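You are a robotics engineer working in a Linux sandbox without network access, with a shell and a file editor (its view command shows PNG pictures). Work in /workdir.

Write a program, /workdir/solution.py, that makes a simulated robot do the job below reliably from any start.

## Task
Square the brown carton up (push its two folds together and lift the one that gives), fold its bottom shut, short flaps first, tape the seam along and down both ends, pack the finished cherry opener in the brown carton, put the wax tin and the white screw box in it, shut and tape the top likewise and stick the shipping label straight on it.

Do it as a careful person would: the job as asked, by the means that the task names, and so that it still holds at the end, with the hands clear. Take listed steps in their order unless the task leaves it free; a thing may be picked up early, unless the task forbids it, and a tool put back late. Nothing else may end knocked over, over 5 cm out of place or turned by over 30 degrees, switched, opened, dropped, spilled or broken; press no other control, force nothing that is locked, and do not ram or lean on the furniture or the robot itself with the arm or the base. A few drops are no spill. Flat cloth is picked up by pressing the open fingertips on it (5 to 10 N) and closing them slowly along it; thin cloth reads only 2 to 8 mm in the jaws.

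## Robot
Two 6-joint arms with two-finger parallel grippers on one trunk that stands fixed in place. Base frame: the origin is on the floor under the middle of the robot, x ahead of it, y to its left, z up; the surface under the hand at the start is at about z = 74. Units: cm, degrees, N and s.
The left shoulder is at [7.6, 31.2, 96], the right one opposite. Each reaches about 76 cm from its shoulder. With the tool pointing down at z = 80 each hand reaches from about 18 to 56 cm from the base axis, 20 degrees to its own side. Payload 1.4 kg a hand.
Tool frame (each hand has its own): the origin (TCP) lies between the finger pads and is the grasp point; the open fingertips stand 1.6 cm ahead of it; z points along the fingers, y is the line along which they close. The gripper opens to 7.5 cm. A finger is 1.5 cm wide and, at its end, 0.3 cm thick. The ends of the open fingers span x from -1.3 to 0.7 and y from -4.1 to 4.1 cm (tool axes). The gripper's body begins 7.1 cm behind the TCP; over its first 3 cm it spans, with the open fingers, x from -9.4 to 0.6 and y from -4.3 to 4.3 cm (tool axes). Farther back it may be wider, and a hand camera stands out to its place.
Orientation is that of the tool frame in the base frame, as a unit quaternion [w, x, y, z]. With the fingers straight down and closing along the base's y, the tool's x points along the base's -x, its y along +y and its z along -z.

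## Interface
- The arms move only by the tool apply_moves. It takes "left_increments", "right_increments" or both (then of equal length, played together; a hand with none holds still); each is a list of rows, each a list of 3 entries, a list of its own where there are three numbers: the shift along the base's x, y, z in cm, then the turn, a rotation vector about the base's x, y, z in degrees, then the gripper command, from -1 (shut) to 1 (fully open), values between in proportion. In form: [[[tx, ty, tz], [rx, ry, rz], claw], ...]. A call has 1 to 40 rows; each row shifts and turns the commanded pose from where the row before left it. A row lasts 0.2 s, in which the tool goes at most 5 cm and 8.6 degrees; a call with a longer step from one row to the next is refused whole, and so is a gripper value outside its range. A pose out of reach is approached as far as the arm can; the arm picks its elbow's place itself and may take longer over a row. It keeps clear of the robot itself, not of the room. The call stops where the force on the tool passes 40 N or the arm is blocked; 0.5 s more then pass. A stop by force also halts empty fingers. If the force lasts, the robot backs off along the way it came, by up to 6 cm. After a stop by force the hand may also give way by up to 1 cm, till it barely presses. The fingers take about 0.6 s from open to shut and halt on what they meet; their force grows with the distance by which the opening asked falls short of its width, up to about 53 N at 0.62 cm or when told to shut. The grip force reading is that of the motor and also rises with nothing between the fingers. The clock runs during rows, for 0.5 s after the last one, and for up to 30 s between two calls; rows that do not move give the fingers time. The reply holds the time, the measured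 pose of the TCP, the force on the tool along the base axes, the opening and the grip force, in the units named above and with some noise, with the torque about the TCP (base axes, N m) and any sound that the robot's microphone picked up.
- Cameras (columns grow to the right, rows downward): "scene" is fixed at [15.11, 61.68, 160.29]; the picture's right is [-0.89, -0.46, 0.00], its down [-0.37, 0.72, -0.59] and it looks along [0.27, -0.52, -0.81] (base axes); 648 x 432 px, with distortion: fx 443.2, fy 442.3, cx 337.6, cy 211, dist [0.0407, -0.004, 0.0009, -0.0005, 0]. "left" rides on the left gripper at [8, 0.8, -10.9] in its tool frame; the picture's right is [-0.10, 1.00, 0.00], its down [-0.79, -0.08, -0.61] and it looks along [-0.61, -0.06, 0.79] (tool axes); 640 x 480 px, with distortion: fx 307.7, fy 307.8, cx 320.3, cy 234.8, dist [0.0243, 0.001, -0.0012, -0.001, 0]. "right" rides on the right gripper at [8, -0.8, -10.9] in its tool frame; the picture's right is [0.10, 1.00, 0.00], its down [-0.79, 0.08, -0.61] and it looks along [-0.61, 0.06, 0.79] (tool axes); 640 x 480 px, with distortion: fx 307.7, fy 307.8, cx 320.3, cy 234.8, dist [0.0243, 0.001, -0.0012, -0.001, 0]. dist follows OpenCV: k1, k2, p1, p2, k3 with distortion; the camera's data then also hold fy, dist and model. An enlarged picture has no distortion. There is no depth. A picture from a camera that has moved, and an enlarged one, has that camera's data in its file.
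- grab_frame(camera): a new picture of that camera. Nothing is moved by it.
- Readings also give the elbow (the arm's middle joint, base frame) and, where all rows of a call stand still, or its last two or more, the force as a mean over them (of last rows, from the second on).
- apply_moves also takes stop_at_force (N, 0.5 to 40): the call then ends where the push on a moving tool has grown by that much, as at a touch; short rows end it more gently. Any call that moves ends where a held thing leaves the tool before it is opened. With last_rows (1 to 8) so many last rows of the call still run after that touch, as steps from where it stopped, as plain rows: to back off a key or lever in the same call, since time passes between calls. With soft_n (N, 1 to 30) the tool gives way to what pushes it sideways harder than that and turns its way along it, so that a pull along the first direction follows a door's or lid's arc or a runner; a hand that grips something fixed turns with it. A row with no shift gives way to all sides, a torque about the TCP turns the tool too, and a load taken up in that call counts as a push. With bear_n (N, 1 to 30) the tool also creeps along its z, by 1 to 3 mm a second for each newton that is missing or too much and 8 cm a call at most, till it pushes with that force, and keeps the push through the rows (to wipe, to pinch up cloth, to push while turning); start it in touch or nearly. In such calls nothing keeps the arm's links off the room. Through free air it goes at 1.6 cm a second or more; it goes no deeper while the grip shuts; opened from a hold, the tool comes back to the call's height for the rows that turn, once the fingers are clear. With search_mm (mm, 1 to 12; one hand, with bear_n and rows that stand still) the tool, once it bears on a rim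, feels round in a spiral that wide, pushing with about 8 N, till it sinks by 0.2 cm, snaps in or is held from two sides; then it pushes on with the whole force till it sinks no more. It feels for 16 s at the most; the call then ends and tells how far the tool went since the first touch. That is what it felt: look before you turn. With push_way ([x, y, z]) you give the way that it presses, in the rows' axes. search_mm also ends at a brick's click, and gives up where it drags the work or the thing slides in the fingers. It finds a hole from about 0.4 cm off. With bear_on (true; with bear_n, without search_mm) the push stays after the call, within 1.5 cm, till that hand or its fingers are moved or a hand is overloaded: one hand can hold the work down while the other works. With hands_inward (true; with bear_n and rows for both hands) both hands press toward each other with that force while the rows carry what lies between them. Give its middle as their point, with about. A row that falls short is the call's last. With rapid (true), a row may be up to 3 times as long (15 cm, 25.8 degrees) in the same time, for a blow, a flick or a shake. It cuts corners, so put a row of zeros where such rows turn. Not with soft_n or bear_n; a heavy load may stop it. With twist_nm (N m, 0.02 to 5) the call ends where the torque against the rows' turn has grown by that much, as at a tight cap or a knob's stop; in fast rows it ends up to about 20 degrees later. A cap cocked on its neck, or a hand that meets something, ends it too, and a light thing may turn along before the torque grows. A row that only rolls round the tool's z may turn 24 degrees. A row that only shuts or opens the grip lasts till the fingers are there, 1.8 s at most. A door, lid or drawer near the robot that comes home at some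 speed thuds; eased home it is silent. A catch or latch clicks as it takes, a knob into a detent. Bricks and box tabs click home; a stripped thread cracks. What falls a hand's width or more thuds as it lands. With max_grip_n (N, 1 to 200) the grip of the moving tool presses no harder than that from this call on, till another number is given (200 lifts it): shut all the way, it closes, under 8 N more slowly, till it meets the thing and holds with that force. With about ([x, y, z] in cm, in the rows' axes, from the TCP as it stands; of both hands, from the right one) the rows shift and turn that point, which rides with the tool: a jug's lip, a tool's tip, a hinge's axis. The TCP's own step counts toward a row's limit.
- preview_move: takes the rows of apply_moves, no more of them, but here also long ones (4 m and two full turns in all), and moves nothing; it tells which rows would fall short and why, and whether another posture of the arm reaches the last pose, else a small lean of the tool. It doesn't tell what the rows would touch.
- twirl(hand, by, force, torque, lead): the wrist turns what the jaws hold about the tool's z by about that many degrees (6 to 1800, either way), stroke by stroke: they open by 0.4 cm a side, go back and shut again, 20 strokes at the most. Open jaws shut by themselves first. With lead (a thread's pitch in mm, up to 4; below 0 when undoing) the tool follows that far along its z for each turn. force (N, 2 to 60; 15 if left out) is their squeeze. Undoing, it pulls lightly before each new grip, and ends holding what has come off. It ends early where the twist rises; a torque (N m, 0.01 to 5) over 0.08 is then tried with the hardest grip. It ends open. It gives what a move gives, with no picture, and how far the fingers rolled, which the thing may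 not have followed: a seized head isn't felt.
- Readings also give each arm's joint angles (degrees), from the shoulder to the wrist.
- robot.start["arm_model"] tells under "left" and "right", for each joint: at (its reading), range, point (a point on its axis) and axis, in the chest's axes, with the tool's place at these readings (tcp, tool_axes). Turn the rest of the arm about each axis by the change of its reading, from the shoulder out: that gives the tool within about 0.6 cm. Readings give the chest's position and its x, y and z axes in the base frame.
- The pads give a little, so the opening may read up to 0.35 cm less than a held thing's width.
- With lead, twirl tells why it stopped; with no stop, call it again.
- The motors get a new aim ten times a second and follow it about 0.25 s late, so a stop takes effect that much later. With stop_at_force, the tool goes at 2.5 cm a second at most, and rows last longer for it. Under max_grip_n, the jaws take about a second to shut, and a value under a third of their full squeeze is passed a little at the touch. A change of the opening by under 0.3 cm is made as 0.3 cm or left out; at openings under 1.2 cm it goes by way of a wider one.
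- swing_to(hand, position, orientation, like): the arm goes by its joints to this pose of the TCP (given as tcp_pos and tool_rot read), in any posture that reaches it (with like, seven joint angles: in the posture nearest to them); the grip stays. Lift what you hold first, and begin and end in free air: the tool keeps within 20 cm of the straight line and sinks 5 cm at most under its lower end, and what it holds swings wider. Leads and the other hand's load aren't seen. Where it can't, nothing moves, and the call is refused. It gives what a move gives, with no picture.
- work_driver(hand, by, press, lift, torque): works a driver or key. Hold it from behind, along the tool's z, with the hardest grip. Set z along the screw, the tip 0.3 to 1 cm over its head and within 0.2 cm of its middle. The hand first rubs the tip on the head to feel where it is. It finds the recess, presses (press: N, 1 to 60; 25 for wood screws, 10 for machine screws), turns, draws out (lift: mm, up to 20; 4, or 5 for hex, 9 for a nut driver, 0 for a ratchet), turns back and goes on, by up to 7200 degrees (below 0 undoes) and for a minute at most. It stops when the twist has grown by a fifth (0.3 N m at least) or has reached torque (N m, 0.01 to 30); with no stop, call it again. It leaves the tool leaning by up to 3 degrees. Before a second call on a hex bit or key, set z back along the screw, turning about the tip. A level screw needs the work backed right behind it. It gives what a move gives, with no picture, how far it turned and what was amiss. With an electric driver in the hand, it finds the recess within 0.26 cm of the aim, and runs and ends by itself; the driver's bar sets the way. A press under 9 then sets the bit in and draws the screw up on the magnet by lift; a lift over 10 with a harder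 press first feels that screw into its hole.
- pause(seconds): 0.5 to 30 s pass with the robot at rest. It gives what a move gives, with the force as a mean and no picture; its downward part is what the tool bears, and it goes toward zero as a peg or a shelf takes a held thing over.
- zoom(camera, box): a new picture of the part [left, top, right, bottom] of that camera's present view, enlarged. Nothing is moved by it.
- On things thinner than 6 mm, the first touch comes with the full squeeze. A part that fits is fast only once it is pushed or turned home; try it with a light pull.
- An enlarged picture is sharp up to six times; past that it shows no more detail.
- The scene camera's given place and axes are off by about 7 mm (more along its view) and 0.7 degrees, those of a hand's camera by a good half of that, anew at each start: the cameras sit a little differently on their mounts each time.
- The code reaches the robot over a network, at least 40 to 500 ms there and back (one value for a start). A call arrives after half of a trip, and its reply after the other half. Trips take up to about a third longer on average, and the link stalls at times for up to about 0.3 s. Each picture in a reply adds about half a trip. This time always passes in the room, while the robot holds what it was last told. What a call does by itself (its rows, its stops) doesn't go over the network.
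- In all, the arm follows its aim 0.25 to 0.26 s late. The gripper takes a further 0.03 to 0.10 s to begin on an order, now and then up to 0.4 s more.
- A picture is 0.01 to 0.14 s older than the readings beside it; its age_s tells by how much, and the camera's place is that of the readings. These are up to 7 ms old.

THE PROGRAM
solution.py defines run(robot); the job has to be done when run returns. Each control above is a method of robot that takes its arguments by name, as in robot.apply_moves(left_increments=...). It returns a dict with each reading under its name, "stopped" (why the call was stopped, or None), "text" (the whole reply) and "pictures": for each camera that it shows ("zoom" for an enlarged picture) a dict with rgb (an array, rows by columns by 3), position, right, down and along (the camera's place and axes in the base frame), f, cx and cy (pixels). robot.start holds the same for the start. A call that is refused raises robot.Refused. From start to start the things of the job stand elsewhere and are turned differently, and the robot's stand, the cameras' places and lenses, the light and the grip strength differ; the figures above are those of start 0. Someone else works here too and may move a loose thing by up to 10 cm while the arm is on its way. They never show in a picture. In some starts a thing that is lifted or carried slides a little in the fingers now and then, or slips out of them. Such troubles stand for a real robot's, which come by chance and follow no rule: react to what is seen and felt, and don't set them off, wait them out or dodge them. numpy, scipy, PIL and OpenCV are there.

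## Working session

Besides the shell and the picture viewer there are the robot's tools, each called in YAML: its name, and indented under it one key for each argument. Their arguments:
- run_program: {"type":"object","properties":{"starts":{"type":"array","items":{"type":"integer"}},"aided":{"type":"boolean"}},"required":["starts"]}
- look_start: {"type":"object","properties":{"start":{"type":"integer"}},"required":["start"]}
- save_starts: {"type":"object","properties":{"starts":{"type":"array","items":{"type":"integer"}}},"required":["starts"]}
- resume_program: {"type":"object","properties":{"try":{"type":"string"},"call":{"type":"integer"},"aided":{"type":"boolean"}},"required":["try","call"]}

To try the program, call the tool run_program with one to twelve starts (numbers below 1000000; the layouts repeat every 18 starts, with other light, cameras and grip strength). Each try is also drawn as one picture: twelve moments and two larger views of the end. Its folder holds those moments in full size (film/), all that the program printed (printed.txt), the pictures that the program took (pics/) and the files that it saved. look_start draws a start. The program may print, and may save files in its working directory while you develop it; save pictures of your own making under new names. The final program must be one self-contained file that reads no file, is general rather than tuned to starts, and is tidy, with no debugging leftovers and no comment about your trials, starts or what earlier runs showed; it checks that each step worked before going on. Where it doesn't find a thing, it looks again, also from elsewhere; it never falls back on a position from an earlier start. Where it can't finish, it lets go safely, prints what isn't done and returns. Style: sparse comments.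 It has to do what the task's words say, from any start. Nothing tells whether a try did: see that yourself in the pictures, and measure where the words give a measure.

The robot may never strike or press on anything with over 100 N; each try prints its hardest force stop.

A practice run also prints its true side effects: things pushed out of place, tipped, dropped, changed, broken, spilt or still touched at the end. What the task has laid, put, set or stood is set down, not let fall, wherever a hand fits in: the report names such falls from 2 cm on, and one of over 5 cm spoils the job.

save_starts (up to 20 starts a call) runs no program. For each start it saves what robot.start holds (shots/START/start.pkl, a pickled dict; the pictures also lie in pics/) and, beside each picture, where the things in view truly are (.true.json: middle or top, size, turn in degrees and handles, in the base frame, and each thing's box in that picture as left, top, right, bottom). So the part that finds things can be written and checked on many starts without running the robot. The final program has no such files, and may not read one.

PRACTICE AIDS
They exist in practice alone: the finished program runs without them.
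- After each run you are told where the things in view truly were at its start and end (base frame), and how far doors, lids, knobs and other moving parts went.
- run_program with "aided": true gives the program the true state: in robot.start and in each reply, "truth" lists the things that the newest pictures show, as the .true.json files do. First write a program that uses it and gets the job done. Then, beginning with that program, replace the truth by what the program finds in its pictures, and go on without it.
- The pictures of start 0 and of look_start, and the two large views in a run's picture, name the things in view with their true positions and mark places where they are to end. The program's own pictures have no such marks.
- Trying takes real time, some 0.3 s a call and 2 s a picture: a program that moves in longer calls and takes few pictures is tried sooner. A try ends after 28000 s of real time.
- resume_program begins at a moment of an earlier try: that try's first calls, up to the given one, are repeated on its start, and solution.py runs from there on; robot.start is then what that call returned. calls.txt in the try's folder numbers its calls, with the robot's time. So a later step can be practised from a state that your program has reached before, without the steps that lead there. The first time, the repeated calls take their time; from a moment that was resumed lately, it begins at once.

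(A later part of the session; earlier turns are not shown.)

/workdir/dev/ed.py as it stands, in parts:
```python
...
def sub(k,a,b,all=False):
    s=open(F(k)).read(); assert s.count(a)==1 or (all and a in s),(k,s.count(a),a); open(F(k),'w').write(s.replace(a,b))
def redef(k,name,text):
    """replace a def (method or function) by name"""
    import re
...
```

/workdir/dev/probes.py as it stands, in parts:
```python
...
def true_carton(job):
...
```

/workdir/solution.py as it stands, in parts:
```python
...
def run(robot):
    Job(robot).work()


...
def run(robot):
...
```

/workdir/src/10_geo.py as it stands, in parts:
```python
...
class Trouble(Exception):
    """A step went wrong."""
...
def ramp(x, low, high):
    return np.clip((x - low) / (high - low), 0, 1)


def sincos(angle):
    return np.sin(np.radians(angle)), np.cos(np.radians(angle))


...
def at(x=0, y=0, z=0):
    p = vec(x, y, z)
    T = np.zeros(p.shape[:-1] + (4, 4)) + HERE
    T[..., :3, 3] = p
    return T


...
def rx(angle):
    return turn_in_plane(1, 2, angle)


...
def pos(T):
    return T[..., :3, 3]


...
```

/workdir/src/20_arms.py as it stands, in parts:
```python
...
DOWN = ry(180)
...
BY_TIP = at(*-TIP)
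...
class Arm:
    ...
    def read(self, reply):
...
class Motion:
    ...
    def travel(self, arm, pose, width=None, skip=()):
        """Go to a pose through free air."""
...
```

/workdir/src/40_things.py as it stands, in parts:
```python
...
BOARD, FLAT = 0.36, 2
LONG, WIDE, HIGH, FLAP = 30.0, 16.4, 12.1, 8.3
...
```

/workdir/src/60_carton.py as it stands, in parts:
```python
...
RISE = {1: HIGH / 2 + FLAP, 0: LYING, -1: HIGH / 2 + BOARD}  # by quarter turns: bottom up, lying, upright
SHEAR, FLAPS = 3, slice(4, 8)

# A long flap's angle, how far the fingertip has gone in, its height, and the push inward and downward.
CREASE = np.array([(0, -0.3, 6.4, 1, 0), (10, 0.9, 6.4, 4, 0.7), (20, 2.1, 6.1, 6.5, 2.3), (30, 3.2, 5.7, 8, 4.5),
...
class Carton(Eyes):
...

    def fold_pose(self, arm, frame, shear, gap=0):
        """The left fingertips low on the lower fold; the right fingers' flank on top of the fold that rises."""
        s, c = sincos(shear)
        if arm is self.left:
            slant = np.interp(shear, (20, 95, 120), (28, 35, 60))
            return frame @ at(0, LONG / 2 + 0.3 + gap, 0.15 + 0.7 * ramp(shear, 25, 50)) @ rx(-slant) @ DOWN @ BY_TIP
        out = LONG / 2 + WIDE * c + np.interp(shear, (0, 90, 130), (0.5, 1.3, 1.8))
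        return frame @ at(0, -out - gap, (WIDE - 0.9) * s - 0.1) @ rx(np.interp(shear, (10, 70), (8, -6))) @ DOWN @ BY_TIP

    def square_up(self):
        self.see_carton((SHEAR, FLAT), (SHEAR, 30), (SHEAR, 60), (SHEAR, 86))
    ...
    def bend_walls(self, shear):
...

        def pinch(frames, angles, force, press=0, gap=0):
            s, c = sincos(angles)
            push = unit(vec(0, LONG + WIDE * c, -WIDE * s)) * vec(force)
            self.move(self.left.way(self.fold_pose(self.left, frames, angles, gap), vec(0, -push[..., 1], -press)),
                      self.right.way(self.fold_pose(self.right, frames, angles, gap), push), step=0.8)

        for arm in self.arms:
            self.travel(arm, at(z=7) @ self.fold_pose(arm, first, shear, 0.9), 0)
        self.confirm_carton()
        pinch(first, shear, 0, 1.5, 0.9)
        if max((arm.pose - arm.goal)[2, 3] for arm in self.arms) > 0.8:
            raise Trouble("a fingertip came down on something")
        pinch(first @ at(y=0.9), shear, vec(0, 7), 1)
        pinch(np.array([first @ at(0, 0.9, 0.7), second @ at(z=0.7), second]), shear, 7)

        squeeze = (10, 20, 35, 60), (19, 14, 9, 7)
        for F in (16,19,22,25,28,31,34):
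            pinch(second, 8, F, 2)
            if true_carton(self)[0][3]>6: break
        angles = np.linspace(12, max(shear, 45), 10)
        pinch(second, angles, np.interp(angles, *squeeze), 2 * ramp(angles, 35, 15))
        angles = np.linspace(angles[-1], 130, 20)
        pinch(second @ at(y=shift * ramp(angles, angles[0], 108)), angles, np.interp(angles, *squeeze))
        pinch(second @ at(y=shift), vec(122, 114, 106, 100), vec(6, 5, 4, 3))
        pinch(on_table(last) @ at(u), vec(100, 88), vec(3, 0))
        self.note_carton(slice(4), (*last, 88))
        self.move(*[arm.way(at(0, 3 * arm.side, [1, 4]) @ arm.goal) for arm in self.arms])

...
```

```bash
cd /workdir && cat src/30_vision.py src/40_things.py src/50_eyes.py
```

```text
# ---------------------------------------------------------------- pictures

def hand_solids(opening):
    finger = np.array([(0.7, 0, 1.6), (-1.3, 0, 1.6), (-1.3, 0.4, 1.6), (0.7, 0.4, 1.6), (0.8, 0, -7.1),
                       (-9.4, 0, -7.1), (0.8, 2.8, -6.5), (0.8, 2.6, -4.5), (-4, 3, -5)]) + (0, opening / 2, 0)
    return [block((-9.5, 1.5), (-5.75, 5.75), (-14.7, -6.9))] + [Solid(HERE, finger * (1, s, 1), None) for s in (1, -1)]


class View:
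    """An undistorted picture with the pose of its camera."""

    def __init__(self, picture, cast=(0, 0)):
        self.f, self.mid, self.cast = picture["f"], vec(picture["cx"], picture["cy"]), cast
        ideal = np.array([[self.f, 0, self.mid[0]], [0, self.f, self.mid[1]], [0, 0, 1]])
        lens = ideal.copy()
        lens[1, 1] = picture.get("fy", self.f)
        height, width = picture["rgb"].shape[:2]
        u, v = cv2.initUndistortRectifyMap(lens, np.array(picture.get("dist", [0.0] * 5)), None, ideal, (width, height), cv2.CV_32F)
        rgb = cv2.remap(np.ascontiguousarray(picture["rgb"]), u, v, cv2.INTER_LINEAR, borderMode=cv2.BORDER_REPLICATE)
        self.rgb = cv2.GaussianBlur(rgb, (0, 0), 0.8)
        self.size = vec(width, height)
        self.hidden = self.rim = (u < 0) | (v < 0) | (u > width - 1) | (v > height - 1)
        ahead = unit(vec(*picture["along"]))
        down = unit(np.cross(ahead, picture["right"]))
        self.pose = at(*picture["position"])
        self.pose[:3, :3] = vec(np.cross(down, ahead), down, ahead)

    def tones(self):
        """Log ratios of red to green and of green to blue, and brightness."""
        r, g, b = cv2.split(np.log(self.rgb + np.float32(6)))
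        return r - g - np.float32(self.cast[0]), g - b - np.float32(self.cast[1]), np.exp(np.maximum(np.maximum(r, g), b)) - 6

    def project(self, points):
        d = (points - pos(self.pose)) @ self.pose[:3, :3]
        return self.mid + self.f * d[..., :2] / np.maximum(d[..., 2:], 1e-3)

    def ray(self, uv):
        xy = (uv - self.mid) / self.f
        return along(self.pose, vec(xy[..., 0], xy[..., 1], 1))

    def paint(self, solids, grow=0):
        mask = np.zeros(self.rim.shape, np.uint8)
        for solid in solids:
            points = corners([solid])
            depth = (points - pos(self.pose)) @ self.pose[:3, 2] - 1
            ahead, behind = points[depth > 0], points[depth <= 0]
            if len(ahead):
                share = depth[depth > 0][:, None] / (depth[depth > 0][:, None] - depth[depth <= 0])
                cuts = ahead[:, None] + (behind - ahead[:, None]) * share[..., None]
                uv = self.project(np.vstack([ahead, cuts.reshape(-1, 3)]))
                cv2.fillConvexPoly(mask, cv2.convexHull(np.round(uv * 8).astype(np.int32)), 1, shift=3)
        return (cv2.dilate(mask, np.ones((2 * grow + 1,) * 2, np.uint8)) if grow else mask) > 0

    def paint_balls(self, centres, radii):
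        mask = np.zeros(self.rim.shape, np.uint8)
        depths = (centres - pos(self.pose)) @ self.pose[:3, 2]
        for uv, radius, depth in zip(self.project(centres), radii, depths):
            if depth > radius:
                cv2.circle(mask, (int(uv[0]), int(uv[1])), int(self.f * radius / depth) + 4, 1, -1)
        return mask > 0


def sample(image, uv, outside=0.0):
    places = np.clip(uv, -9, 9999).astype(np.float32).reshape(-1, uv.shape[-2], 2)
    got = cv2.remap(np.asarray(image, np.float32), places, None, cv2.INTER_LINEAR, borderValue=outside)
    return got.reshape(uv.shape[:-1] + image.shape[2:])


def shown(views, colour, points):
    """For each point, how well the views that see it agree with a colour, and how many do see it."""
    total, count = 0, 0
    for view in views:
        uv = view.project(points)
        seen = sample(view.hidden, uv, 1.0) == 0
        total, count = total + seen * sample(colour(*view.tones()), uv), count + seen
    return total / np.maximum(count, 1), count


def outline(view, solids, pitch=6):
    """Points on the solids' common silhouette, as corner pairs and shares between them, with outward normals."""
    points = corners(solids)
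    firsts = np.cumsum([0] + [len(s.corners) for s in solids])
    edges = np.vstack([s.edges + k for s, k in zip(solids, firsts)])
    span = norm(np.diff(view.project(points)[edges], axis=1)[:, 0], axis=1)
    count = np.clip(np.round(span / pitch), span > 2.5, 80).astype(int)
    pairs = np.repeat(edges, count, axis=0)
    share = np.concatenate([(np.arange(n) + 0.5) / max(n, 1) for n in count])[:, None]
    a, b = points[pairs[:, 0]], points[pairs[:, 1]]
    marks = a + (b - a) * share
    uv = view.project(marks)
    normal = unit((view.project(marks + (b - a) * 1e-3) - uv)[:, ::-1] * (1, -1))
    if not len(uv):
        return pairs, share, normal
    one, other = sample(view.paint(solids), np.array([uv + 1.5 * normal, uv - 1.5 * normal]))
    keep = (np.abs(one - other) > 0.7) & ((marks - pos(view.pose)) @ view.pose[:3, 2] > 3)
    keep &= np.all((uv > 6) & (uv < view.size - 7), axis=1)
    return pairs[keep], share[keep], (normal * np.sign(other - one)[:, None])[keep]


def find_edges(view, score, uv, normal, reach):
    """How far along each normal the thing ends in the picture, whether it does, and whether that could be seen."""
    steps = np.arange(-reach - 4, reach + 5)
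    lines = uv[:, None] + normal[:, None] * steps[:, None]
    inside, hidden = sample(score, lines) / 255, sample(view.hidden, lines, 1.0) > 0
    k = np.arange(4, len(steps) - 4)
    drop = (inside[:, k - 2] + inside[:, k - 3] - inside[:, k + 2] - inside[:, k + 3]) / 2
    drop[hidden[:, k - 4] | hidden[:, k] | hidden[:, k + 4]] = 0
    change = norm(np.gradient(sample(view.rgb, lines), axis=1), axis=2)
    sharp = change[:, k] / (change[:, k] + 15)
    best = np.argmax((drop > 0.4) * (drop + sharp) * (1 - 0.35 * np.abs(steps[k]) / reach), axis=1)
    rows = np.arange(len(uv))
    near = k[best][:, None] + np.arange(-2, 3)
    weight = change[rows[:, None], near] ** 2 + 1e-6
    return (steps[near] * weight).sum(1) / weight.sum(1), drop[rows, best] > 0.4, ~hidden[:, reach:reach + 9].any(1)


def fit(views, model, guess, spread, reaches=(24, 14, 8, 4, 3), start=None):
    """Fit a model's silhouettes to pictures; model(x) gives solids by their colour and may move the cameras.

    Returns the parameters and the share of the visible outline that matches."""
    guess, spread = np.array(guess, float), np.array(spread, float)
    x = np.array(guess if start is None else start, float)
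    free = np.flatnonzero(spread)
    scores = [(view, colour, (255 * colour(*view.tones())).astype(np.uint8)) for view in views for colour in model(x)]

    def seen(x):
        points = {colour: corners(solids) for colour, solids in model(x).items()}
        return [view.project(points[colour][pairs[:, 0]] * (1 - share) + points[colour][pairs[:, 1]] * share)
                for (view, colour, _), (pairs, share, _) in zip(scores, marks)]

    def across(x):
        return np.concatenate([(uv * mark[2]).sum(1) for uv, mark in zip(seen(x), marks)])

    for reach in reaches:
        parts = model(x)
        marks = [outline(view, parts[colour]) for view, colour, _ in scores]
        found = [find_edges(view, score, uv, mark[2], reach)
                 for (view, _, score), uv, mark in zip(scores, seen(x), marks) if len(uv)]
        if not found:
            return x, 0.0
        gap, good, clear = (np.concatenate(part) for part in zip(*found))
        now = across(x)
        slope = np.column_stack([across(x + np.eye(len(x))[i] * spread[i] * 0.01) - now for i in free]) * 100
        step = np.zeros(len(free))
        for scale in (reach, reach / 2, reach / 4, reach / 4):
            weight = good / (1 + ((gap - slope @ step) / scale) ** 2) / (2 + reach / 2) ** 2
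            step = np.linalg.solve(slope.T @ (slope * weight[:, None]) + np.eye(len(free)),
                                   slope.T @ (weight * gap) - (x - guess)[free] / spread[free])
        x[free] += step * spread[free]
    model(x)
    return x, np.sum(good & (np.abs(gap - slope @ step) < 0.7 * reach)) / max(clear.sum(), 12)


def search(views, colour, solids, height, xs, ys, yaws, taken=(), count=3, cell=0.5):
    """The likeliest places (x, y, yaw) of a shape whose section at this height has a colour."""
    X, Y = np.meshgrid(np.arange(*xs, cell), np.arange(*ys, cell))
    score, seen = shown(views, colour, vec(X, Y, height))
    for solid in taken:
        score[distance(vec(X, Y, np.c_[[0.5, 3]][..., None] + TABLE), solid).min(0) < 0.7] = 0
    plan = ((score - 0.4) * (seen > 0)).astype(np.float32)
    half = int(norm(corners(solids)[:, :2], axis=1).max() / cell) + 5
    matches = []
    for angle in yaws:
        shape = np.zeros((2 * half + 1,) * 2, np.float32)
        for solid in placed(rz(angle), solids):
            cv2.fillConvexPoly(shape, cv2.convexHull(np.round(corners([solid])[:, :2] / cell + half).astype(np.int32)), 1)
        ring = cv2.dilate(shape, np.ones((9, 9), np.uint8)) - cv2.dilate(shape, np.ones((3, 3), np.uint8))
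        matches.append(cv2.filter2D(plan, -1, shape / shape.sum() - 0.7 * ring / ring.sum(), borderType=cv2.BORDER_CONSTANT))
    best, angles = np.max(matches, 0), np.argmax(matches, 0)
    places = []
    for _ in range(count):
        k = best.argmax()
        places.append(vec(X.flat[k], Y.flat[k], yaws[angles.flat[k]]))
        best[np.hypot(X - X.flat[k], Y - Y.flat[k]) < 4] = -9
    return places


# ---------------------------------------------------------------- things

TABLE = 74.0


def brown(red, yellow, bright):
    return ramp(red + yellow, 0.2, 0.36) * ramp(red, 0.0, 0.08) * ramp(bright, 25, 45)


def green(red, yellow, bright):
    return ramp(-red, 0.03, 0.09) * ramp(yellow - red, 0.08, 0.16) * ramp(yellow, -0.08, 0)


def blue(red, yellow, bright):
    return ramp(-red - yellow, 0.25, 0.5) * ramp(-yellow, 0.05, 0.2)


def orange(red, yellow, bright):
    return ramp(yellow, 0.38, 0.5) * ramp(red, 0.16, 0.24)


def lemon(red, yellow, bright):
    return ramp(yellow - 2 * np.abs(red), 0.05, 0.25) * ramp(yellow, 0.25, 0.45)


def white(red, yellow, bright):
    return ramp(-np.abs(red) - np.abs(yellow), -0.24, -0.14) * ramp(bright, 105, 165)


def white_or_blue(red, yellow, bright):
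    return (1 - green(red, yellow, bright)) * ramp(-red - yellow, -0.25, -0.12) * ramp(bright + 60 * np.minimum(yellow, 0), 55, 85)


def on_table(x):
    return at(x[0], x[1], TABLE) @ rz(x[2])


BOARD, FLAT = 0.36, 2
LONG, WIDE, HIGH, FLAP = 30.0, 16.4, 12.1, 8.3
LYING = WIDE / 2 + BOARD


def carton_solids(shear=90, bottom=(0, 0, 0, 0), top=(0, 0, 0, 0)):
    """The carton about its middle, front wall toward -z, bottom toward -x. Flap angles: front, left, back, right."""
    wall, solids = at(0, -LONG / 2, -WIDE / 2), []
    for i, (length, bend) in enumerate(((LONG, 180 - shear), (WIDE, shear)) * 2):
        half = HIGH / 2 - BOARD * (i % 2)
        solids.append(block((-HIGH / 2, HIGH / 2), (-0.1, length + 0.1), (-BOARD, 0), wall))
        for end, angles in ((-1, bottom), (1, top)):
            solids.append(block((0, end * FLAP), (0.15, length - 0.15), (-BOARD / 2, BOARD / 2),
                                wall @ at(end * half, 0, -BOARD / 2) @ ry(-end * angles[i])))
        wall = wall @ at(y=length) @ rx(bend)
    return solids


# The gun lying on its side plate: the roller stands on the origin, the handle points toward -x.
GUN_RISE, HANDLE_Y = 2.9, 3.45
HANDLE = prism([(HANDLE_Y + y, GUN_RISE + z) for s in (1, -1) for y, z in s * vec([1.1, 0.7, -0.7, -1.1], [1.45, 1.85, 1.85, 1.45])],
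               -29.4, -16.8, rz(90) @ rx(90))
ROLL, HUB, ROLLER = drum(-10.6, 5.95, 5.4, 0.5, 5.3), drum(-10.6, 5.95, 3.4, 5.3, 5.4), drum(0, 0, 1.2, 0.5, 5.3, 10)

OPENER_SIDE = np.array([(-13.9, 3), (-13, 5.5), (-11, 6.6), (-8, 7.25), (-5, 7), (-2, 6.3), (1, 5.1), (3.5, 3.9),
                        (5.3, 2.55), (10, 2.45), (11.5, 3.3), (13, 3.1), (13.8, 2)])
OPENER = [prism(np.vstack([part, part[::-1] * (1, -1)]), 0, 1.9) for part in (OPENER_SIDE[:9], OPENER_SIDE[8:10], OPENER_SIDE[9:])]
TIN, BOX = drum(0, 0, 2.5, 0, 2.2), block((-2.75, 2.75), (-2, 2), (0, 2))
LABEL_RISE = 7.5
LABEL = block((-5.7, 5.7), (-3.8, 3.8), (LABEL_RISE, LABEL_RISE + 0.02))

# looks: solids by colour; mark: what is searched for first, and at which height; bulk: what the arms keep off.
Kind = namedtuple("Kind", "looks mark yaws bulk")
KINDS = {
    "table": Kind({green: [block((-31.5, 31.5), (-47.3, 47.3), (-0.02, 0))]}, None, [0],
                  [block((-31.5, 60), (-60, 60), (-60, 0)), block((-150, 60), (-90, -47.3), (-60, 150)),
                   block((32, 60), (-90, 90), (-60, 150)), block((-14, 60), (47.3, 120), (-60, 16.5)),
                   block((12, 60), (49, 120), (0, 34))]),
    "leaflet": Kind({white: [block((0, 0.3), (-21, 21), (0, 29.7), ry(27))]}, (white, [block((0, 2.5), (-21, 21), (0, 1))], 0),
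                    np.arange(-24, 25, 3), [block((0, 12), (-21, 21), (0, 29.7), ry(27))]),
    "gun": Kind({blue: [HANDLE, HUB], orange: [ROLL]}, (blue, [HANDLE, HUB], 4.8), np.arange(0, 360, 5),
                [HANDLE, block((-6, 1.2), (-1.2, 4), (0, 5.8))]
                + [block((-5, 5), (-2.7, 2.7), (0, 5.4), at(-10.6, 5.95) @ rz(angle)) for angle in (0, 60, 120)]),
    "opener": Kind({brown: OPENER}, None, np.arange(0, 360, 6), OPENER + [block((-6, -1), (-6.6, 6.6), (0, 4.1))]),
    "tin": Kind({lemon: [TIN]}, None, [0], [TIN]),
    "label": Kind({white: [LABEL]}, None, np.arange(-84, 91, 6), [LABEL]),
    "box": Kind({white_or_blue: [BOX]}, (white_or_blue, [BOX], 1), np.arange(0, 180, 15), [BOX]),
}
FEEDER = block((-3.3, 8.5), (-6, 6), (0, LABEL_RISE))


# ---------------------------------------------------------------- looking

# Varied postures of the right arm that face the table; the left arm takes their mirror images.
SURVEY = np.array([(7, 2, 116, 60, 11, -50), (66, -11, 153, -4, -43, -75), (50, 32, 79, 60, -9, 6),
                   (64, 25, 88, 78, -21, 99), (-4, -20, 152, 37, 56, 46), (0, -38, 116, 79, 31, 26)])
UNSEEN = [block((0, 100), (-60, 60), (0, 84)), block((48, 100), (-36, 31), (0, 101)), block((27, 100), (35, 90), (0, 95)),
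          block((52, 100), (38, 90), (0, 108)), block((-90, 100), (-90, -42.5), (0, 200))]


class Eyes(Motion):
    """Finds things with the hand cameras."""

    def __init__(self, robot):
        super().__init__(robot)
        for arm in self.arms:
            arm.camera = inv(arm.pose) @ View(robot.start["pictures"][arm.name]).pose
            arm.cast = np.zeros(2)
        self.place = {}

    def snap(self, arm):
        view = View(self.robot.grab_frame(camera=arm.name)["pictures"][arm.name], arm.cast)
        other = self.other(arm)
        view.arm, view.raw, view.opening, view.other = arm, arm.raw, arm.opening, (other.raw, other.opening)
        self.orient(view)
        return view

    def orient(self, view):
        """Place a view's camera and hide what the robot covers in it."""
        arm, other = view.arm, self.other(view.arm)
        hand = arm.tool(view.raw + arm.offset)
        view.pose = hand @ arm.camera
        raw, opening = view.other
        centres, radii = other.balls(raw + other.offset, opening)
        view.hidden = view.rim | view.paint(placed(hand, hand_solids(view.opening)) + [PLATFORM], 4)
        view.hidden |= view.paint_balls(centres[:BARE_ARM], radii[:BARE_ARM])

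    def find_fingertips(self, arm, views):
        """Set the camera's colour cast by the grey gripper, and its place by the two open fingertips."""
        arm.cast += np.median([[tone[420:, 250:390].mean() for tone in view.tones()[:2]] for view in views], 0)
        light = np.sort([view.rgb.max(2) for view in views], 0)[-3:].mean(0)
        view, tips = views[0], vec(0.35, [-4, 4], 1.6)
        view.pose, rays = arm.camera, []
        for u, v in view.project(tips).astype(int):
            patch = light[v - 50:v + 50, u - 60:u + 60]
            dark = patch < (np.percentile(patch, 2) + np.percentile(patch, 50)) / 2
            _, parts = cv2.connectedComponents(cv2.morphologyEx(dark.astype(np.uint8), cv2.MORPH_OPEN, np.ones((3, 3))))
            finger = np.argwhere(parts == np.bincount(parts[-1], dark[-1]).argmax())[:, ::-1]
            rays.append(view.ray(finger[finger[:, 1] < finger[:, 1].min() + 3].mean(0) + (u - 60, v - 50)))
        depths = np.linalg.lstsq(vec(-rays[0], rays[1]), tips[1] - tips[0], rcond=None)[0]
        moved = (tips - rays * depths[:, None]).mean(0) - pos(arm.camera)
        if norm(moved) < 2:
            arm.camera = at(*moved) @ arm.camera
        self.orient(view)

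    def calibrate(self, views):
        """Find the flat carton, and with it how each arm and camera truly stands."""
        for arm in self.arms:
            self.find_fingertips(arm, [view for view in views if view.arm is arm])
        for view in views:
            self.orient(view)
        flat, cameras = carton_solids(FLAT), [arm.camera for arm in self.arms]

        def model(x):
            for arm, camera, own in zip(self.arms, cameras, x[3:].reshape(2, -1)):
                arm.offset, arm.base, arm.camera = own[:6].copy(), at(*own[6:9]), turn(own[9:]) @ camera
            for view in views:
                view.pose = view.arm.tool(view.raw + view.arm.offset) @ view.arm.camera
            return {brown: placed(on_table(x) @ at(z=LYING), flat)}

        place = search(views, brown, flat, TABLE, (5, 90), (-60, 50), np.arange(-44, 45, 4), count=1, cell=1.0)[0]
        spread = np.r_[4, 4, 5, np.tile([2] * 6 + [0.5] * 6, 2)]
        x, match = fit(views, model, np.r_[place, np.zeros(24)], spread, (48, 36, 24, 14, 8, 5, 4))
        if match < 0.6:
            raise Trouble("the flat carton was not found")
        for view in views:
            self.orient(view)
        return x[:3]

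    def viewpoint(self, arm, target, span=(22, 34), way=EZ, cone=40, skip=()):
        """A hand pose whose camera sees a point, above the fingers, from about a given direction."""
        count, draw = 3000, self.random
        out = unit(unit(way) + unit(draw.randn(count, 3)) * sincos(cone)[0] * draw.rand(count, 1) ** 0.4)
        eyes = target + out * draw.uniform(*span, (count, 1))
        facing = rz(np.degrees(np.arctan2(out[:, 1], out[:, 0]))) @ ry(180 + np.degrees(np.arccos(out[:, 2])))
        poses = at(*eyes.T) @ facing @ rz(draw.uniform(0, 360, count)) @ rx(-19) @ inv(arm.camera)
        rating = self.rate(arm, poses, room=4)
        sight = target + (eyes - target)[:, None] * np.linspace(0.2, 1, 12)[:, None]
        for solid in [PLATFORM] + [s for name, solids in self.room.items() if name not in skip for s in solids]:
            rating[distance(sight, solid).min(1) < 1.5] *= 0.3
        merit = rating + 2 * out @ unit(way) - norm(arm.solve(poses)[0] - arm.q, axis=1) / 400
        if rating.max() < 0.15:
            raise Trouble(f"the {arm.name} camera cannot be brought there")
        return poses[np.argmax(merit - 9 * (rating < 0.15))]

    def look(self, arm, target, *where, **how):
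        self.travel(arm, self.viewpoint(arm, target, *where, **how))
        arm.idle = not arm.load
        return self.snap(arm)

    def note(self, name, pose):
        self.place[name] = pose
        self.room[name] = placed(pose, KINDS[name].bulk)

    def locate(self, name, views, middle, reach, least=0.5):
        """Note where a thing lies within a region of the table; False if the views do not show it there."""
        kind = KINDS[name]
        colour, solids = next(iter(kind.looks.items()))
        colour, solids, height = kind.mark or (colour, solids, corners(solids)[:, 2].max())
        taken = [s for other, parts in self.room.items() if other not in (name, "table", "feeder", "unseen") for s in parts]
        xs, ys = vec(middle[:2] - reach, middle[:2] + reach)
        fits = [fit(views, lambda x: {c: placed(on_table(x), parts) for c, parts in kind.looks.items()},
                    place, (2, 2, 10 if len(kind.yaws) > 1 else 0.5), (18, 12, 8, 5, 4))
                for place in search(views, colour, solids, TABLE + height, xs, ys, kind.yaws, taken)]
        place, match = max(fits, key=lambda f: f[1])
        if match > least:
            self.note(name, on_table(place))
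        return match > least

    def find(self, name, arm):
        """Look at a thing's last place, then ever farther round."""
        table = pos(self.place["table"])
        last = pos(self.place.get(name, self.place["table"]) @ at(*corners(KINDS[name].bulk).mean(0)))
        targets = [last] * 2 + sorted(table + vec(*grid([-14, 16], [-34, 0, 34]), 2), key=lambda p: norm(p - last))
        for k, target in enumerate(targets):
            eye = arm if k < 2 or abs(target[1]) < 20 else self.arms[int(target[1] < 0)]
            try:
                view = self.look(eye, target, (22, 34) if k == 0 else (32, 48), EZ - 0.2 * k % 0.6 * EX, 50, (name, "feeder"))
            except Trouble:
                continue
            if self.locate(name, [view], target, 30, 0.55):
                return self.place[name]
        raise Trouble(f"the {name} was not found")

    def survey(self):
        self.room, views = {"unseen": UNSEEN}, []
        for arm in self.arms:
            self.rest(arm)
        for arm in self.arms:
            for q in SURVEY * vec(-arm.side, 1, 1, 1, -arm.side, -arm.side):
                self.travel(arm, arm.tool(q))
                views.append(self.snap(arm))
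            for x in (36, 64):
                views.append(self.look(arm, vec(x, 35 * arm.side - 4, TABLE), (36, 50), cone=50, skip=("unseen",)))
            self.rest(arm)
        carton = self.calibrate(views)
        self.room["carton"] = placed(on_table(carton) @ at(z=LYING), carton_solids(FLAT))
        if not self.locate("table", views, vec(50, 0), vec(50, 70), 0.15):
            raise Trouble("the table's edges were not found")
        found = {name: self.locate(name, views, pos(self.place["table"]), vec(33, 47), 0.45) for name in list(KINDS)[1:]}
        if found["leaflet"]:
            del self.room["unseen"]
        for name in found:
            if not found[name]:
                self.find(name, self.left)
        self.room.pop("unseen", None)
        self.room["feeder"] = placed(self.place["label"], [FEEDER])
        return carton
```

```bash
cd /workdir && for f in build.py hooks.py probes.py trace.py x.py ed.py mock.py pr both; do echo "#### $f"; cat dev/$f; done; ls runs | tail -12
```

```text
#### build.py
"""build.py [final] [extra.py ...] [from=RUN:START:STEP] [stop=K] [v]"""
import sys,glob,pickle,base64,zlib,os
src=''.join(open(f).read() for f in sorted(glob.glob('/workdir/src/[0-9]*.py')))
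A=sys.argv[1:]
if 'final' not in A:
    src="import os; os.environ['OPENBLAS_NUM_THREADS']='1'; "+src+open('/workdir/dev/hooks.py').read()
    if os.path.exists('/workdir/dev/probes.py'): src+=open('/workdir/dev/probes.py').read()
    for a in A:
        if a.endswith('.py'): src+=open('/workdir/dev/'+a).read()
        if a=='v': src+='DEV.verbose=True\n'
        if a.startswith('stop='): src+=f'DEV.stop={a[5:]}\n'
        if a.startswith('from='):
            r,s,k=a[5:].split(':'); d=f'{int(r):03d}_start{s}'; st=pickle.load(open(f'/workdir/runs/{d}/step{int(k):02d}.pkl','rb'))
            src+=f'DEV.resume=pickle.loads(zlib.decompress(base64.b64decode({base64.b64encode(zlib.compress(pickle.dumps(st)))!r})))\n'; print('resume',d,'call',st[1])
compile(src,'s','exec'); open('/workdir/solution.py','w').write(src); print(len(src.splitlines()),'lines')
#### hooks.py


# ======================= development hooks =======================
import pickle, io, time, base64, zlib, traceback, sys, os
cv2.setNumThreads(1)
np.set_printoptions(precision=1,suppress=True,linewidth=250)
class DEV: calls=0; resume=None; truth={}; job=None; log=None; t=0; stop=None; verbose=False; offline=False; start=None; t0=time.process_time()
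def say(*a): print(' '.join(' '.join(str(round(float(x),2)) if isinstance(x,(float,np.floating)) else str(x) for x in a).split()).replace('[ ','['),flush=True)
def freeze(job):
    G=globals()
    class P(pickle.Pickler):
        def persistent_id(s,o):
            if o is job.robot: return 'robot'
            n=getattr(o,'__name__',None) if callable(o) else None
            if n and G.get(n) is o: return n
    f=io.BytesIO(); P(f).dump(job); return f.getvalue()
def thaw(data,robot):
    class U(pickle.Unpickler):
        def persistent_load(s,n): return robot if n=='robot' else globals()[n]
    return U(io.BytesIO(data)).load()
class Proxy:
    def __init__(s,robot): s.r=robot; s.start=robot.start; s.Refused=robot.Refused; s.note('start',{},robot.start)
    def note(s,name,kw,rep):
        DEV.t=rep.get('t',DEV.t)
        if rep.get('truth') and rep.get('pictures'): DEV.truth.update({t['name']:dict(t,call=DEV.calls) for t in rep['truth']})
        if DEV.offline: return
        if DEV.log is None: DEV.log=open('rec.pkl','wb')
        r=dict(rep); r['pictures']={n:{k:v for k,v in p.items() if k!='rgb' or name=='start'} for n,p in (rep.get('pictures') or {}).items()}
        pickle.dump((DEV.calls,name,r),DEV.log); DEV.log.flush()
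    def __getattr__(s,name):
        f=getattr(s.r,name)
        def g(**kw):
            rep=f(**kw); DEV.calls+=1; s.note(name,kw,rep); return rep
        return g
_take=Motion.take
def take(self,reply):
    if 'sent' in reply:
        for a,s in zip(self.arms,reply['sent']): a.sent=s
    if not DEV.offline: pickle.dump((DEV.calls,'sent',[a.sent for a in self.arms]),DEV.log)
    h=reply.get('heard')
    if reply['stopped'] or (h and str(h)!='rip') or 'out of reach' in reply['text']:
        say(f'#{DEV.calls}',(reply['stopped'] or '')[:70],h or '','REACH' if 'out of reach' in reply['text'] else '','<'.join(f'{f.name}' for f in traceback.extract_stack()[-3:-7:-1]))
    _take(self,reply)
    if DEV.verbose: say(f'#{DEV.calls}',*[x for a in self.arms for x in (a.name[0],apply(a.pose,a.point),'e',apply(a.pose,a.point)-apply(a.goal,a.point),'F',a.felt().round(0),a.opening)],h or '')
Motion.take=take
_attempt=Job.attempt
def checkpoint(self,k):
    if not DEV.offline: pickle.dump((k,DEV.calls,freeze(self)),open(f'step{k:02d}.pkl','wb'))
def attempt(self,k,step):
    checkpoint(self,k)
    if DEV.stop is not None and k>=DEV.stop: say('halt at',k,f'#{DEV.calls} t{DEV.t:.0f} cpu{time.process_time()-DEV.t0:.0f}'); raise SystemExit
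    say(f'== {k} {self.steps()[k][0]} #{DEV.calls} t{DEV.t:.0f} cpu{time.process_time()-DEV.t0:.0f}')
    _attempt(self,k,step)
    if k==len(self.steps())-1: checkpoint(self,k+1); say(f'== end #{DEV.calls} t{DEV.t:.0f} cpu{time.process_time()-DEV.t0:.0f}')
Job.attempt=attempt
def run(robot):
    try:
        if DEV.resume:
            k,DEV.calls,data=DEV.resume; DEV.job=job=thaw(data,Proxy(robot))
        else: k=0; DEV.job=job=Job(Proxy(robot))
        if DEV.start: k=DEV.start(job,k)
        if k is not None: job.work(k)
    except SystemExit: pass
    except Exception: print(traceback.format_exc()[-1500:])
    if not DEV.offline: print(' '*2500)
#### probes.py
def tr(n):
    t=DEV.truth.get(n); return t if t and t.get('call',0)>=DEV.calls-4 else None
def true_carton(job):
    c=tr('brown carton')
    if not c: return None
    now=lambda n:(tr('brown carton '+n) or {}).get('now',np.nan)
    f=tr('brown carton front top flap'); g=tr('brown carton front bottom flap')
    ax=-vec(*f['axis']) if f else vec(*g['axis']) if g else None
    y=np.degrees(np.arctan2(-ax[0],ax[1])) if ax is not None else c['yaw']+90
    P=getattr(job,'G',HERE)@at(*c['centre'])@rz(y)@at(job.turns*8.38)
    return np.r_[pos(P)[:2],yaw(P),now('left wall'),[now(f'{w} {"top" if job.sealed else "bottom"} flap') for w in('front','left','back','right')]],c['tilt'],c['centre'][2]
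def wrap(cls,name):
    def deco(f):
        old=getattr(cls,name); setattr(cls,name,lambda s,*a,**k: f(lambda: old(s,*a,**k),s,*a,**k))
    return deco
def ints(a): return ' '.join('?' if x!=x else str(int(round(x))) for x in a)
@wrap(Job,'look_round')
def _(go,s):
    go(); c=DEV.truth.get('brown carton')
    if c: s.G=on_table(s.state)@inv(on_table((*c['centre'][:2],c['yaw']+90)))
    say('found',s.state[:3],*[f'{n[:3]} {thing_error(s,n)}' for n in s.place if n!='table'])
TRUE={'leaflet':('leaflet',rz(90)@at(-9.65)),'gun':('blue tape gun',at(14.1,-5.1)),'opener':('finished cherry opener',rz(180)),'tin':('wax tin',HERE),'label':('shipping label',rz(90)),'box':('white screw box',HERE)}
def thing_error(s,n):
    t=DEV.truth.get(TRUE[n][0])
    if not t or not hasattr(s,'G'): return ints((*pos(s.place[n])[:2],yaw(s.place[n])))
    e=inv(s.G@on_table((*t['centre'][:2],t['yaw']))@TRUE[n][1])@s.place[n]
    return f'{e[0,3]:.1f},{e[1,3]:.1f},{0 if n=="tin" else (yaw(e)+90)%180-90:.0f}'
DEV.fits=[]
@wrap(Job,'fit_carton')
def _(go,s,*a): r=go(); DEV.fits.append(r); return r
@wrap(Job,'see_carton')
def _(go,s,*a):
    DEV.fits.clear(); was=s.state.copy()
    try: go()
    finally:
        t=true_carton(s)
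        if DEV.fits: say(f' #{DEV.calls} see k{s.turns}',s.state[:3],ints(s.state[3:]),'d',(s.state-was)[:3],f'm{max(f[1] for f in DEV.fits):.2f}/{len(DEV.fits)}',*(('| e',(s.state-t[0])[:3],ints(t[0][3:]),'tilt',t[1]) if t else ()))
@wrap(Job,'confirm_carton')
def _(go,s):
    DEV.fits.clear()
    try: go()
    finally:
        for x,m in DEV.fits[-1:]:
            if m<.6 or norm((x-s.state)[:2])>.7: say(f' #{DEV.calls} confirm',(x-s.state)[:4],m)
#### trace.py
def tracing(names,n=8,extra=None):
    old=Motion.send
    def send(s,commands,**o):
        if not any(f.name in names for f in traceback.extract_stack()) or sys._getframe(1).f_code.co_name=='travel': return old(s,commands,**o)
        for i in range(0,len(next(iter(commands.values()))),n):
            old(s,{a:P[i:i+n] for a,P in commands.items()},**o); s.robot.grab_frame(camera='scene'); t=true_carton(s)
            say(f'  #{DEV.calls}',*[x for a in commands for x in (a.name[0],apply(a.pose,a.point),ints(a.felt()))],'|',*((t[0][:3],ints(t[0][3:]),t[1]) if t else ()),extra(s) if extra else '')
    Motion.send=send
#### x.py
def exp(s,k):
    L,R=s.arms; s.see_carton()
    def P(a,lean,h,gap): return on_table(s.state)@at(0,15.3+gap if a is L else -31.75-gap,h)@rx(-a.side*lean)@DOWN@BY_TIP
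    for a in s.arms: s.travel(a,P(a,28,5,1),0)
    for l,r,h in [(35,28,.8),(35,28,.55),(35,28,.3),(35,28,1.05),(22,28,.8),(22,28,.5),(45,28,.8),(45,28,.5),(35,42,.3),(35,42,.6),(35,18,.5),(45,8,.5)]:
        s.move(L.way(P(L,l,1.5,.7)),R.way(P(R,r,1.5,.7)))
        s.move(L.way(P(L,l,0,.7),-3*EZ),R.way(P(R,r,0,.7),-3*EZ),step=.7)
        z=[apply(a.pose,TIP)[2]-74 for a in s.arms]
        s.move(L.way(P(L,l,z[0],.3),-EZ),R.way(P(R,r,z[1]+h,.3))); s.settle(R,within=.15)
        s.move(L.way(P(L,l,z[0],0),(0,-6,-1)),R.way(P(R,r,z[1]+h,0),6*EY),step=.7)
        out=[l,r,h,'touch',*z,'h',*[apply(a.pose,TIP)[2]-74-zz for a,zz in zip(s.arms,z)],':']
        for F in (9,12,16,20):
            s.move(L.way(P(L,l,z[0],0),(0,-F,-1)),R.way(P(R,r,z[1]+h+1.2,0),F*EY),step=1.5); s.robot.grab_frame(camera='left'); t=true_carton(s); out+=[t[0][3]]
            if t[0][3]>3.5: break
        s.move(L.way(P(L,l,z[0],0),(0,-4,-1)),R.way(P(R,r,z[1]+h,0),4*EY),step=1.5); R.trim=R.trim*0
        s.state[:3]=t[0][:3]; say(*out)
DEV.start=exp
#### ed.py
import glob
def F(k): return glob.glob(f'/workdir/src/{k}_*.py')[0] if isinstance(k,int) else '/workdir/dev/'+k
def sub(k,a,b,all=False):
    s=open(F(k)).read(); assert s.count(a)==1 or (all and a in s),(k,s.count(a),a); open(F(k),'w').write(s.replace(a,b))
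def redef(k,name,text):
    """replace a def (method or function) by name"""
    import re
    s=open(F(k)).read(); m=re.search(r'^( *)def '+name+r'\(.*\n(?:(?:\1 +.*)?\n)*',s,re.M); assert m,name
    old=m.group(0); tail=old[len(old.rstrip('\n')):]
    open(F(k),'w').write(s[:m.start()]+(text.strip('\n')+tail if text else '')+s[m.end():])
#### mock.py
exec(open('/workdir/dev/lib.py').read())
DEV.offline=True
class Mock:
    def __init__(s):
        s.P={n:links(k,vec(5+5*k,-25,95,55,0,0))[-1] for n,k in(('left',1),('right',-1))}; s.w={'left':7.5,'right':7.5}; s.rows=0; s.job=None; s.start=s.rep(); s.worst=(9,)
    def rep(s):
        r=dict(stopped=None,text='',pictures={})
        for n,P in s.P.items():
            q=Rotation.from_matrix(P[:3,:3]).as_quat(); r[n+'_tool_rot']=[q[3],*q[:3]]; r[n+'_tcp_pos']=pos(P); r[n+'_opening']=s.w[n]
            r['pictures'][n]=dict(f=307,cx=4,cy=3,rgb=np.zeros((6,8,3),np.uint8),position=apply(P,vec(8,0,-10.9)),right=along(P,EY),along=along(P,vec(-.61,0,.79)))
        return r
    def apply_moves(s,**k):
        for a in s.job.arms:
            s.P[a.name]=a.goal; s.w[a.name]=max(a.width,2.2 if a.load else 0)
        s.rows+=max(len(v) for n,v in k.items() if 'incr' in n)+3; return dict(s.rep(),sent=[a.goal for a in s.job.arms],heard='rip')
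    def pause(s,**k): return s.rep()
def world(k):
    T=layout(k); W={}
    def F(n): return on_table((*T[n]['centre'][:2],T[n]['yaw']))
    g=F('blue tape gun')
    W['table']=g@rz(-10)@at(11.1,36.85); W['gun']=g@at(14.1,-5.1)
    W['leaflet']=F('leaflet')@rz(90)@at(-9.65) if 'leaflet' in T else g@rz(-10)@at(23,36)
    W['opener']=F('finished cherry opener')@rz(180); W['tin']=F('wax tin'); W['label']=F('shipping label')@rz(90); W['box']=F('white screw box')
    c=T['brown carton']; return W,vec(*c['centre'][:2],c['yaw']+90)
LOG=[]
def mock(k):
    r=Mock(); j=r.job=DEV.job=Job(r); W,c=world(k)
    for n,P in W.items(): j.note(n,P)
    j.room['feeder']=placed(W['label'],[FEEDER]); j.state=np.r_[c,FLAT,0,0,0,0]; j.note_carton(); j.home=W['gun']
    return j
Job.snap=lambda s,a: None
Job.fit_carton=lambda s,v,state,turns,*a: (state.copy(),1)
Job.locate=lambda s,*a,**k: True
_choose=Motion.choose
def choose(s,arm,ways,cost=0,**how):
    r,k=s.best(arm,ways,cost,**how); name=sys._getframe(1).f_code.co_name
    if r<WARN: LOG.append(f'{name}:{arm.name[0]}{r:.1f}'+why(s,arm,ways[k],**how))
    return ways[k]
def why(s,arm,P,skip=(),room=2.5,push=0*EZ,point=TIP,**how):
    P=P.reshape(-1,4,4); q,m=arm.solve(P,push,point); c={n:s.clearance(arm,q,skip=[x for x in list(s.room)+['arms'] if x!=n],**how)/room for n in ['self']+list(s.room)+['arms'] if n not in skip}; c['joint']=m/12
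    n=min(c,key=lambda n:c[n].min()); i=c[n].argmin(); return f'({n}@{i}'+(f' q{np.minimum(q[i]-JOINT_LOW,JOINT_HIGH-q[i]).argmin()+1}' if n=='joint' else '')+')'
Motion.choose=choose; WARN=.5
_move=Motion.move
def move(s,*ways,**o):
    name=sys._getframe(1).f_code.co_name
    for a,P,F,p in ways:
        how=dict(skip=['carton','arms']+SKIP,touch=list(s.room),room=1.5,push=F,point=p); r=s.rate(a,P,**how).min()
        if r<.3: LOG.append(f'{name}>{a.name[0]}{r:.1f}'+why(s,a,P,**how))
    _move(s,*ways,**o)
Motion.move=move; SKIP=[]
def trial(f,ks=range(18)):
    for k in ks:
        j=mock(k); LOG.clear(); t=time.time()
        try: f(j)
        except Trouble as e: LOG.append(f'!! {e} '+'<'.join(x.name for x in traceback.extract_tb(e.__traceback__)[:1:-1]))
        print(k,' '.join(dict.fromkeys(map(str,LOG))),f'| {j.robot.rows*.2:.0f}s cpu{time.time()-t:.0f}',flush=True)
KS=[int(a) for a in sys.argv[1:]] or range(18)
#### pr
#!/bin/bash
# pr [run] [grep pattern] : printed output of the newest (or given) run
cd /workdir/runs; r=${1:-$(ls | tail -1 | cut -c1-3)}; [ "$r" = "-" ] && r=$(ls | tail -1 | cut -c1-3)
for d in $(ls -d $(printf %03d $((10#$r)))_* | sort -V); do echo "--- $d"; grep -v '^\s*$' $d/printed.txt | grep -E -- "${2:-.}" | tail -${3:-400} | cut -c1-220; done
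#### both
#!/bin/bash
cd /workdir; dev/py $1 0 1 2 3 4 5 6 7 8 > /tmp/o1 2>&1 & dev/py $1 9 10 11 12 13 14 15 16 17 > /tmp/o2 2>&1; wait; cat /tmp/o1 /tmp/o2
048_start2
048_start3
048_start4
048_start5
048_start7
049_start1
049_start10
049_start9
050_start9
051_start9
052_start9
053_start9
```

```bash
cd /workdir && cat > /tmp/e.py <<'EOF'
exec(open('/workdir/dev/ed.py').read())
sub(60,"SHEAR, FLAPS = 3, slice(4, 8)\n","SHEAR, FLAPS = 3, slice(4, 8)\nFORK = 1.25  # with one fingertip on the table, this opening sets the other level with the raised fold\n")
redef(60,'fold_pose','''
    def fold_pose(self, arm, frame, shear, gap=0):
        """The left fingertips on the lower fold; the right ones, a little apart, on the fold that rises."""
        if arm is self.left:
            slant = np.interp(shear, (20, 95, 120), (30, 35, 60))
            return frame @ at(0, LONG / 2 + 0.3 + gap, 0.15 + 0.7 * ramp(shear, 25, 50)) @ rx(-slant) @ DOWN @ BY_TIP
        s, c = sincos(shear)
        fold = frame @ at(0, -LONG / 2 - WIDE * c - gap, BOARD + WIDE * s)
        return fold @ rx(np.interp(shear, (20, 80), (30, 55))) @ DOWN @ BY_TIP @ at(y=-FORK / 2 - 0.3)
''')
sub(60,"self.travel(arm, at(z=7) @ self.fold_pose(arm, first, shear, 0.9), 0)","self.travel(arm, at(z=7) @ self.fold_pose(arm, first, shear, 0.9), FORK * (arm is self.right))")
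sub(60,'''        for F in (16,19,22,25,28,31,34):
            pinch(second, 8, F, 2)
            if true_carton(self)[0][3]>6: break
        angles = np.linspace(12, max(shear, 45), 10)
        pinch(second, angles, np.interp(angles, *squeeze), 2 * ramp(angles, 35, 15))
''','''        angles = np.linspace(shear, max(shear, 45), 14)
        pinch(second, angles, np.interp(angles, *squeeze), 2 * ramp(angles, 35, 15))
        if norm(pos(self.left.pose - self.right.pose)) > norm(pos(self.left.goal - self.right.goal)) + 2.2:
            pinch(second, angles[::-1], 6)
            raise Trouble("the folds did not give")
        self.right.width = 2 * FORK
''')
EOF
python3 /tmp/e.py; echo "tracing(['bend_walls'],7)" > dev/x.py; python3 dev/build.py x.py from=49:9:1 stop=2
```

```text
resume 049_start9 call 36
1297 lines
```

resume_program:
  try: "049_start9"
  call: 36
  aided: true

```text
start 9: the program crashed; ended at 75 s after 0 calls; force stops 0; side effects: none; picture: runs/054_start9/film.png
truly, at the start (base frame, cm): brown carton middle [39.5, 12.2, 74.2], turned -90.0 degrees; finished cherry opener middle [39.0, 39.0, 76.0], turned 180.0 degrees; brown carton inside top [34.0, 12.2, 82.6], turned -90.0 degrees; wax tin middle [60.0, 28.4, 75.1], turned 12.0 degrees; white screw box middle [68.7, 40.5, 75.0], turned -148.0 degrees; shipping label middle [64.5, -29.0, 81.5], turned -90.0 degrees; brown carton back bottom flap middle [29.2, -4.2, 75.1], turned to 0.0 degrees (shut 90.0, open 0.0); brown carton back wall middle [39.5, -4.2, 75.1], turned to 178.0 degrees (shut 90.0, open 0.0); brown carton front bottom flap middle [29.2, 12.2, 74.2], turned to 0.0 degrees (shut 90.0, open 0.0); brown carton back top flap middle [49.8, -4.2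, 75.1], turned to 0.0 degrees (shut 90.0, open 0.0); brown carton left bottom flap middle [29.6, 19.0, 74.9], turned to 0.0 degrees (shut 90.0, open 0.0); wax rag middle [53.5, 69.3, 90.1], its own corners [[42.7, 79.8, 90.1], [42.8, 59.1, 90.1], [63.7, 59.1, 90.1], [63.6, 79.9, 90.1]], 100% lying open; brown carton left wall middle [39.5, 19.0, 74.9], turned to 2.0 degrees (shut 90.0, open 0.0); brown carton front top flap middle [49.8, 12.2, 74.2], turned to 0.0 degrees (shut 90.0, open 0.0); blue tape gun middle [40.4, -32.6, 76.9], turned 10.0 degrees; brown carton left top flap middle [49.4, 19.0, 74.9], turned to 0.0 degrees (shut 90.0, open 0.0)
truly, at the end (base frame, cm): finished cherry opener middle [39.0, 39.0, 76.0], turned 180.0 degrees; brown carton inside top [34.0, 12.2, 82.6], turned -90.0 degrees; wax tin middle [60.0, 28.4, 75.1], turned 12.0 degrees; white screw box middle [68.7, 40.5, 75.0], turned -148.0 degrees; shipping label middle [64.5, -29.0, 81.5], turned -90.0 degrees; blue tape gun middle [40.4, -32.6, 76.9], turned 10.0 degrees
truly, parts that move: brown carton back bottom flap turns from 90 (shut) to 0 (open) degrees: 0 at the start, 0 to 0 on the way, 0 at the end; brown carton back wall turns from 90 (shut) to 0 (open) degrees: 178 at the start, 178 to 178 on the way, 178 at the end; brown carton front bottom flap turns from 90 (shut) to 0 (open) degrees: 0 at the start, 0 to 0 on the way, 0 at the end; brown carton back top flap turns from 90 (shut) to 0 (open) degrees: 0 at the start, 0 to 0 on the way, 0 at the end; brown carton left bottom flap turns from 90 (shut) to 0 (open) degrees: 0 at the start, 0 to 0 on the way, 0 at the end; brown carton left wall turns from 90 (shut) to 0 (open) degrees: 2 at the start, 2 to 2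 on the way, 2 at the end; brown carton front top flap turns from 90 (shut) to 0 (open) degrees: 0 at the start, 0 to 0 on the way, 0 at the end; brown carton left top flap turns from 90 (shut) to 0 (open) degrees: 0 at the start, 0 to 0 on the way, 0 at the end
Traceback (most recent call last):
  File "solution.py", line 1295, in <module>
    tracing(['bend_walls'],7)
    ^^^^^^^
NameError: name 'tracing' is not defined
```

```bash
cd /workdir && dev/pr
```

```text
--- 054_start9
Traceback (most recent call last):
  File "solution.py", line 1295, in <module>
    tracing(['bend_walls'],7)
    ^^^^^^^
NameError: name 'tracing' is not defined
```

```bash
cd /workdir && cat dev/trace.py >> dev/probes.py && rm dev/trace.py && cat >> dev/build.py <<'EOF'
import subprocess
r=subprocess.run(['/workdir/dev/py','-c','''
import runpy,ast,builtins
G=runpy.run_path("/workdir/solution.py"); T=ast.parse(open("/workdir/solution.py").read())
N=list(ast.walk(T))
known=set(G)|set(dir(builtins))|{n.id for n in N if isinstance(n,ast.Name) and not isinstance(n.ctx,ast.Load)}|{n.arg for n in N if isinstance(n,ast.arg)}|{getattr(n,"name",0) for n in N}
bad={n.id for n in N if isinstance(n,ast.Name)}-known
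A={n.attr for n in N if isinstance(n,ast.Attribute) and isinstance(n.ctx,ast.Store)}|set(dir(G["Job"]))|set(dir(G["Arm"]))|set(dir(G["View"]))
bad|={n.attr for n in N if isinstance(n,ast.Attribute) and getattr(n.value,"id",0) in("self","arm")}-A
if bad: print("UNDEFINED",bad)
'''],capture_output=True,text=True); print((r.stdout+r.stderr)[-600:],end='')
EOF
python3 dev/build.py x.py from=49:9:1 stop=2
```

```text
resume 049_start9 call 36
1305 lines
```

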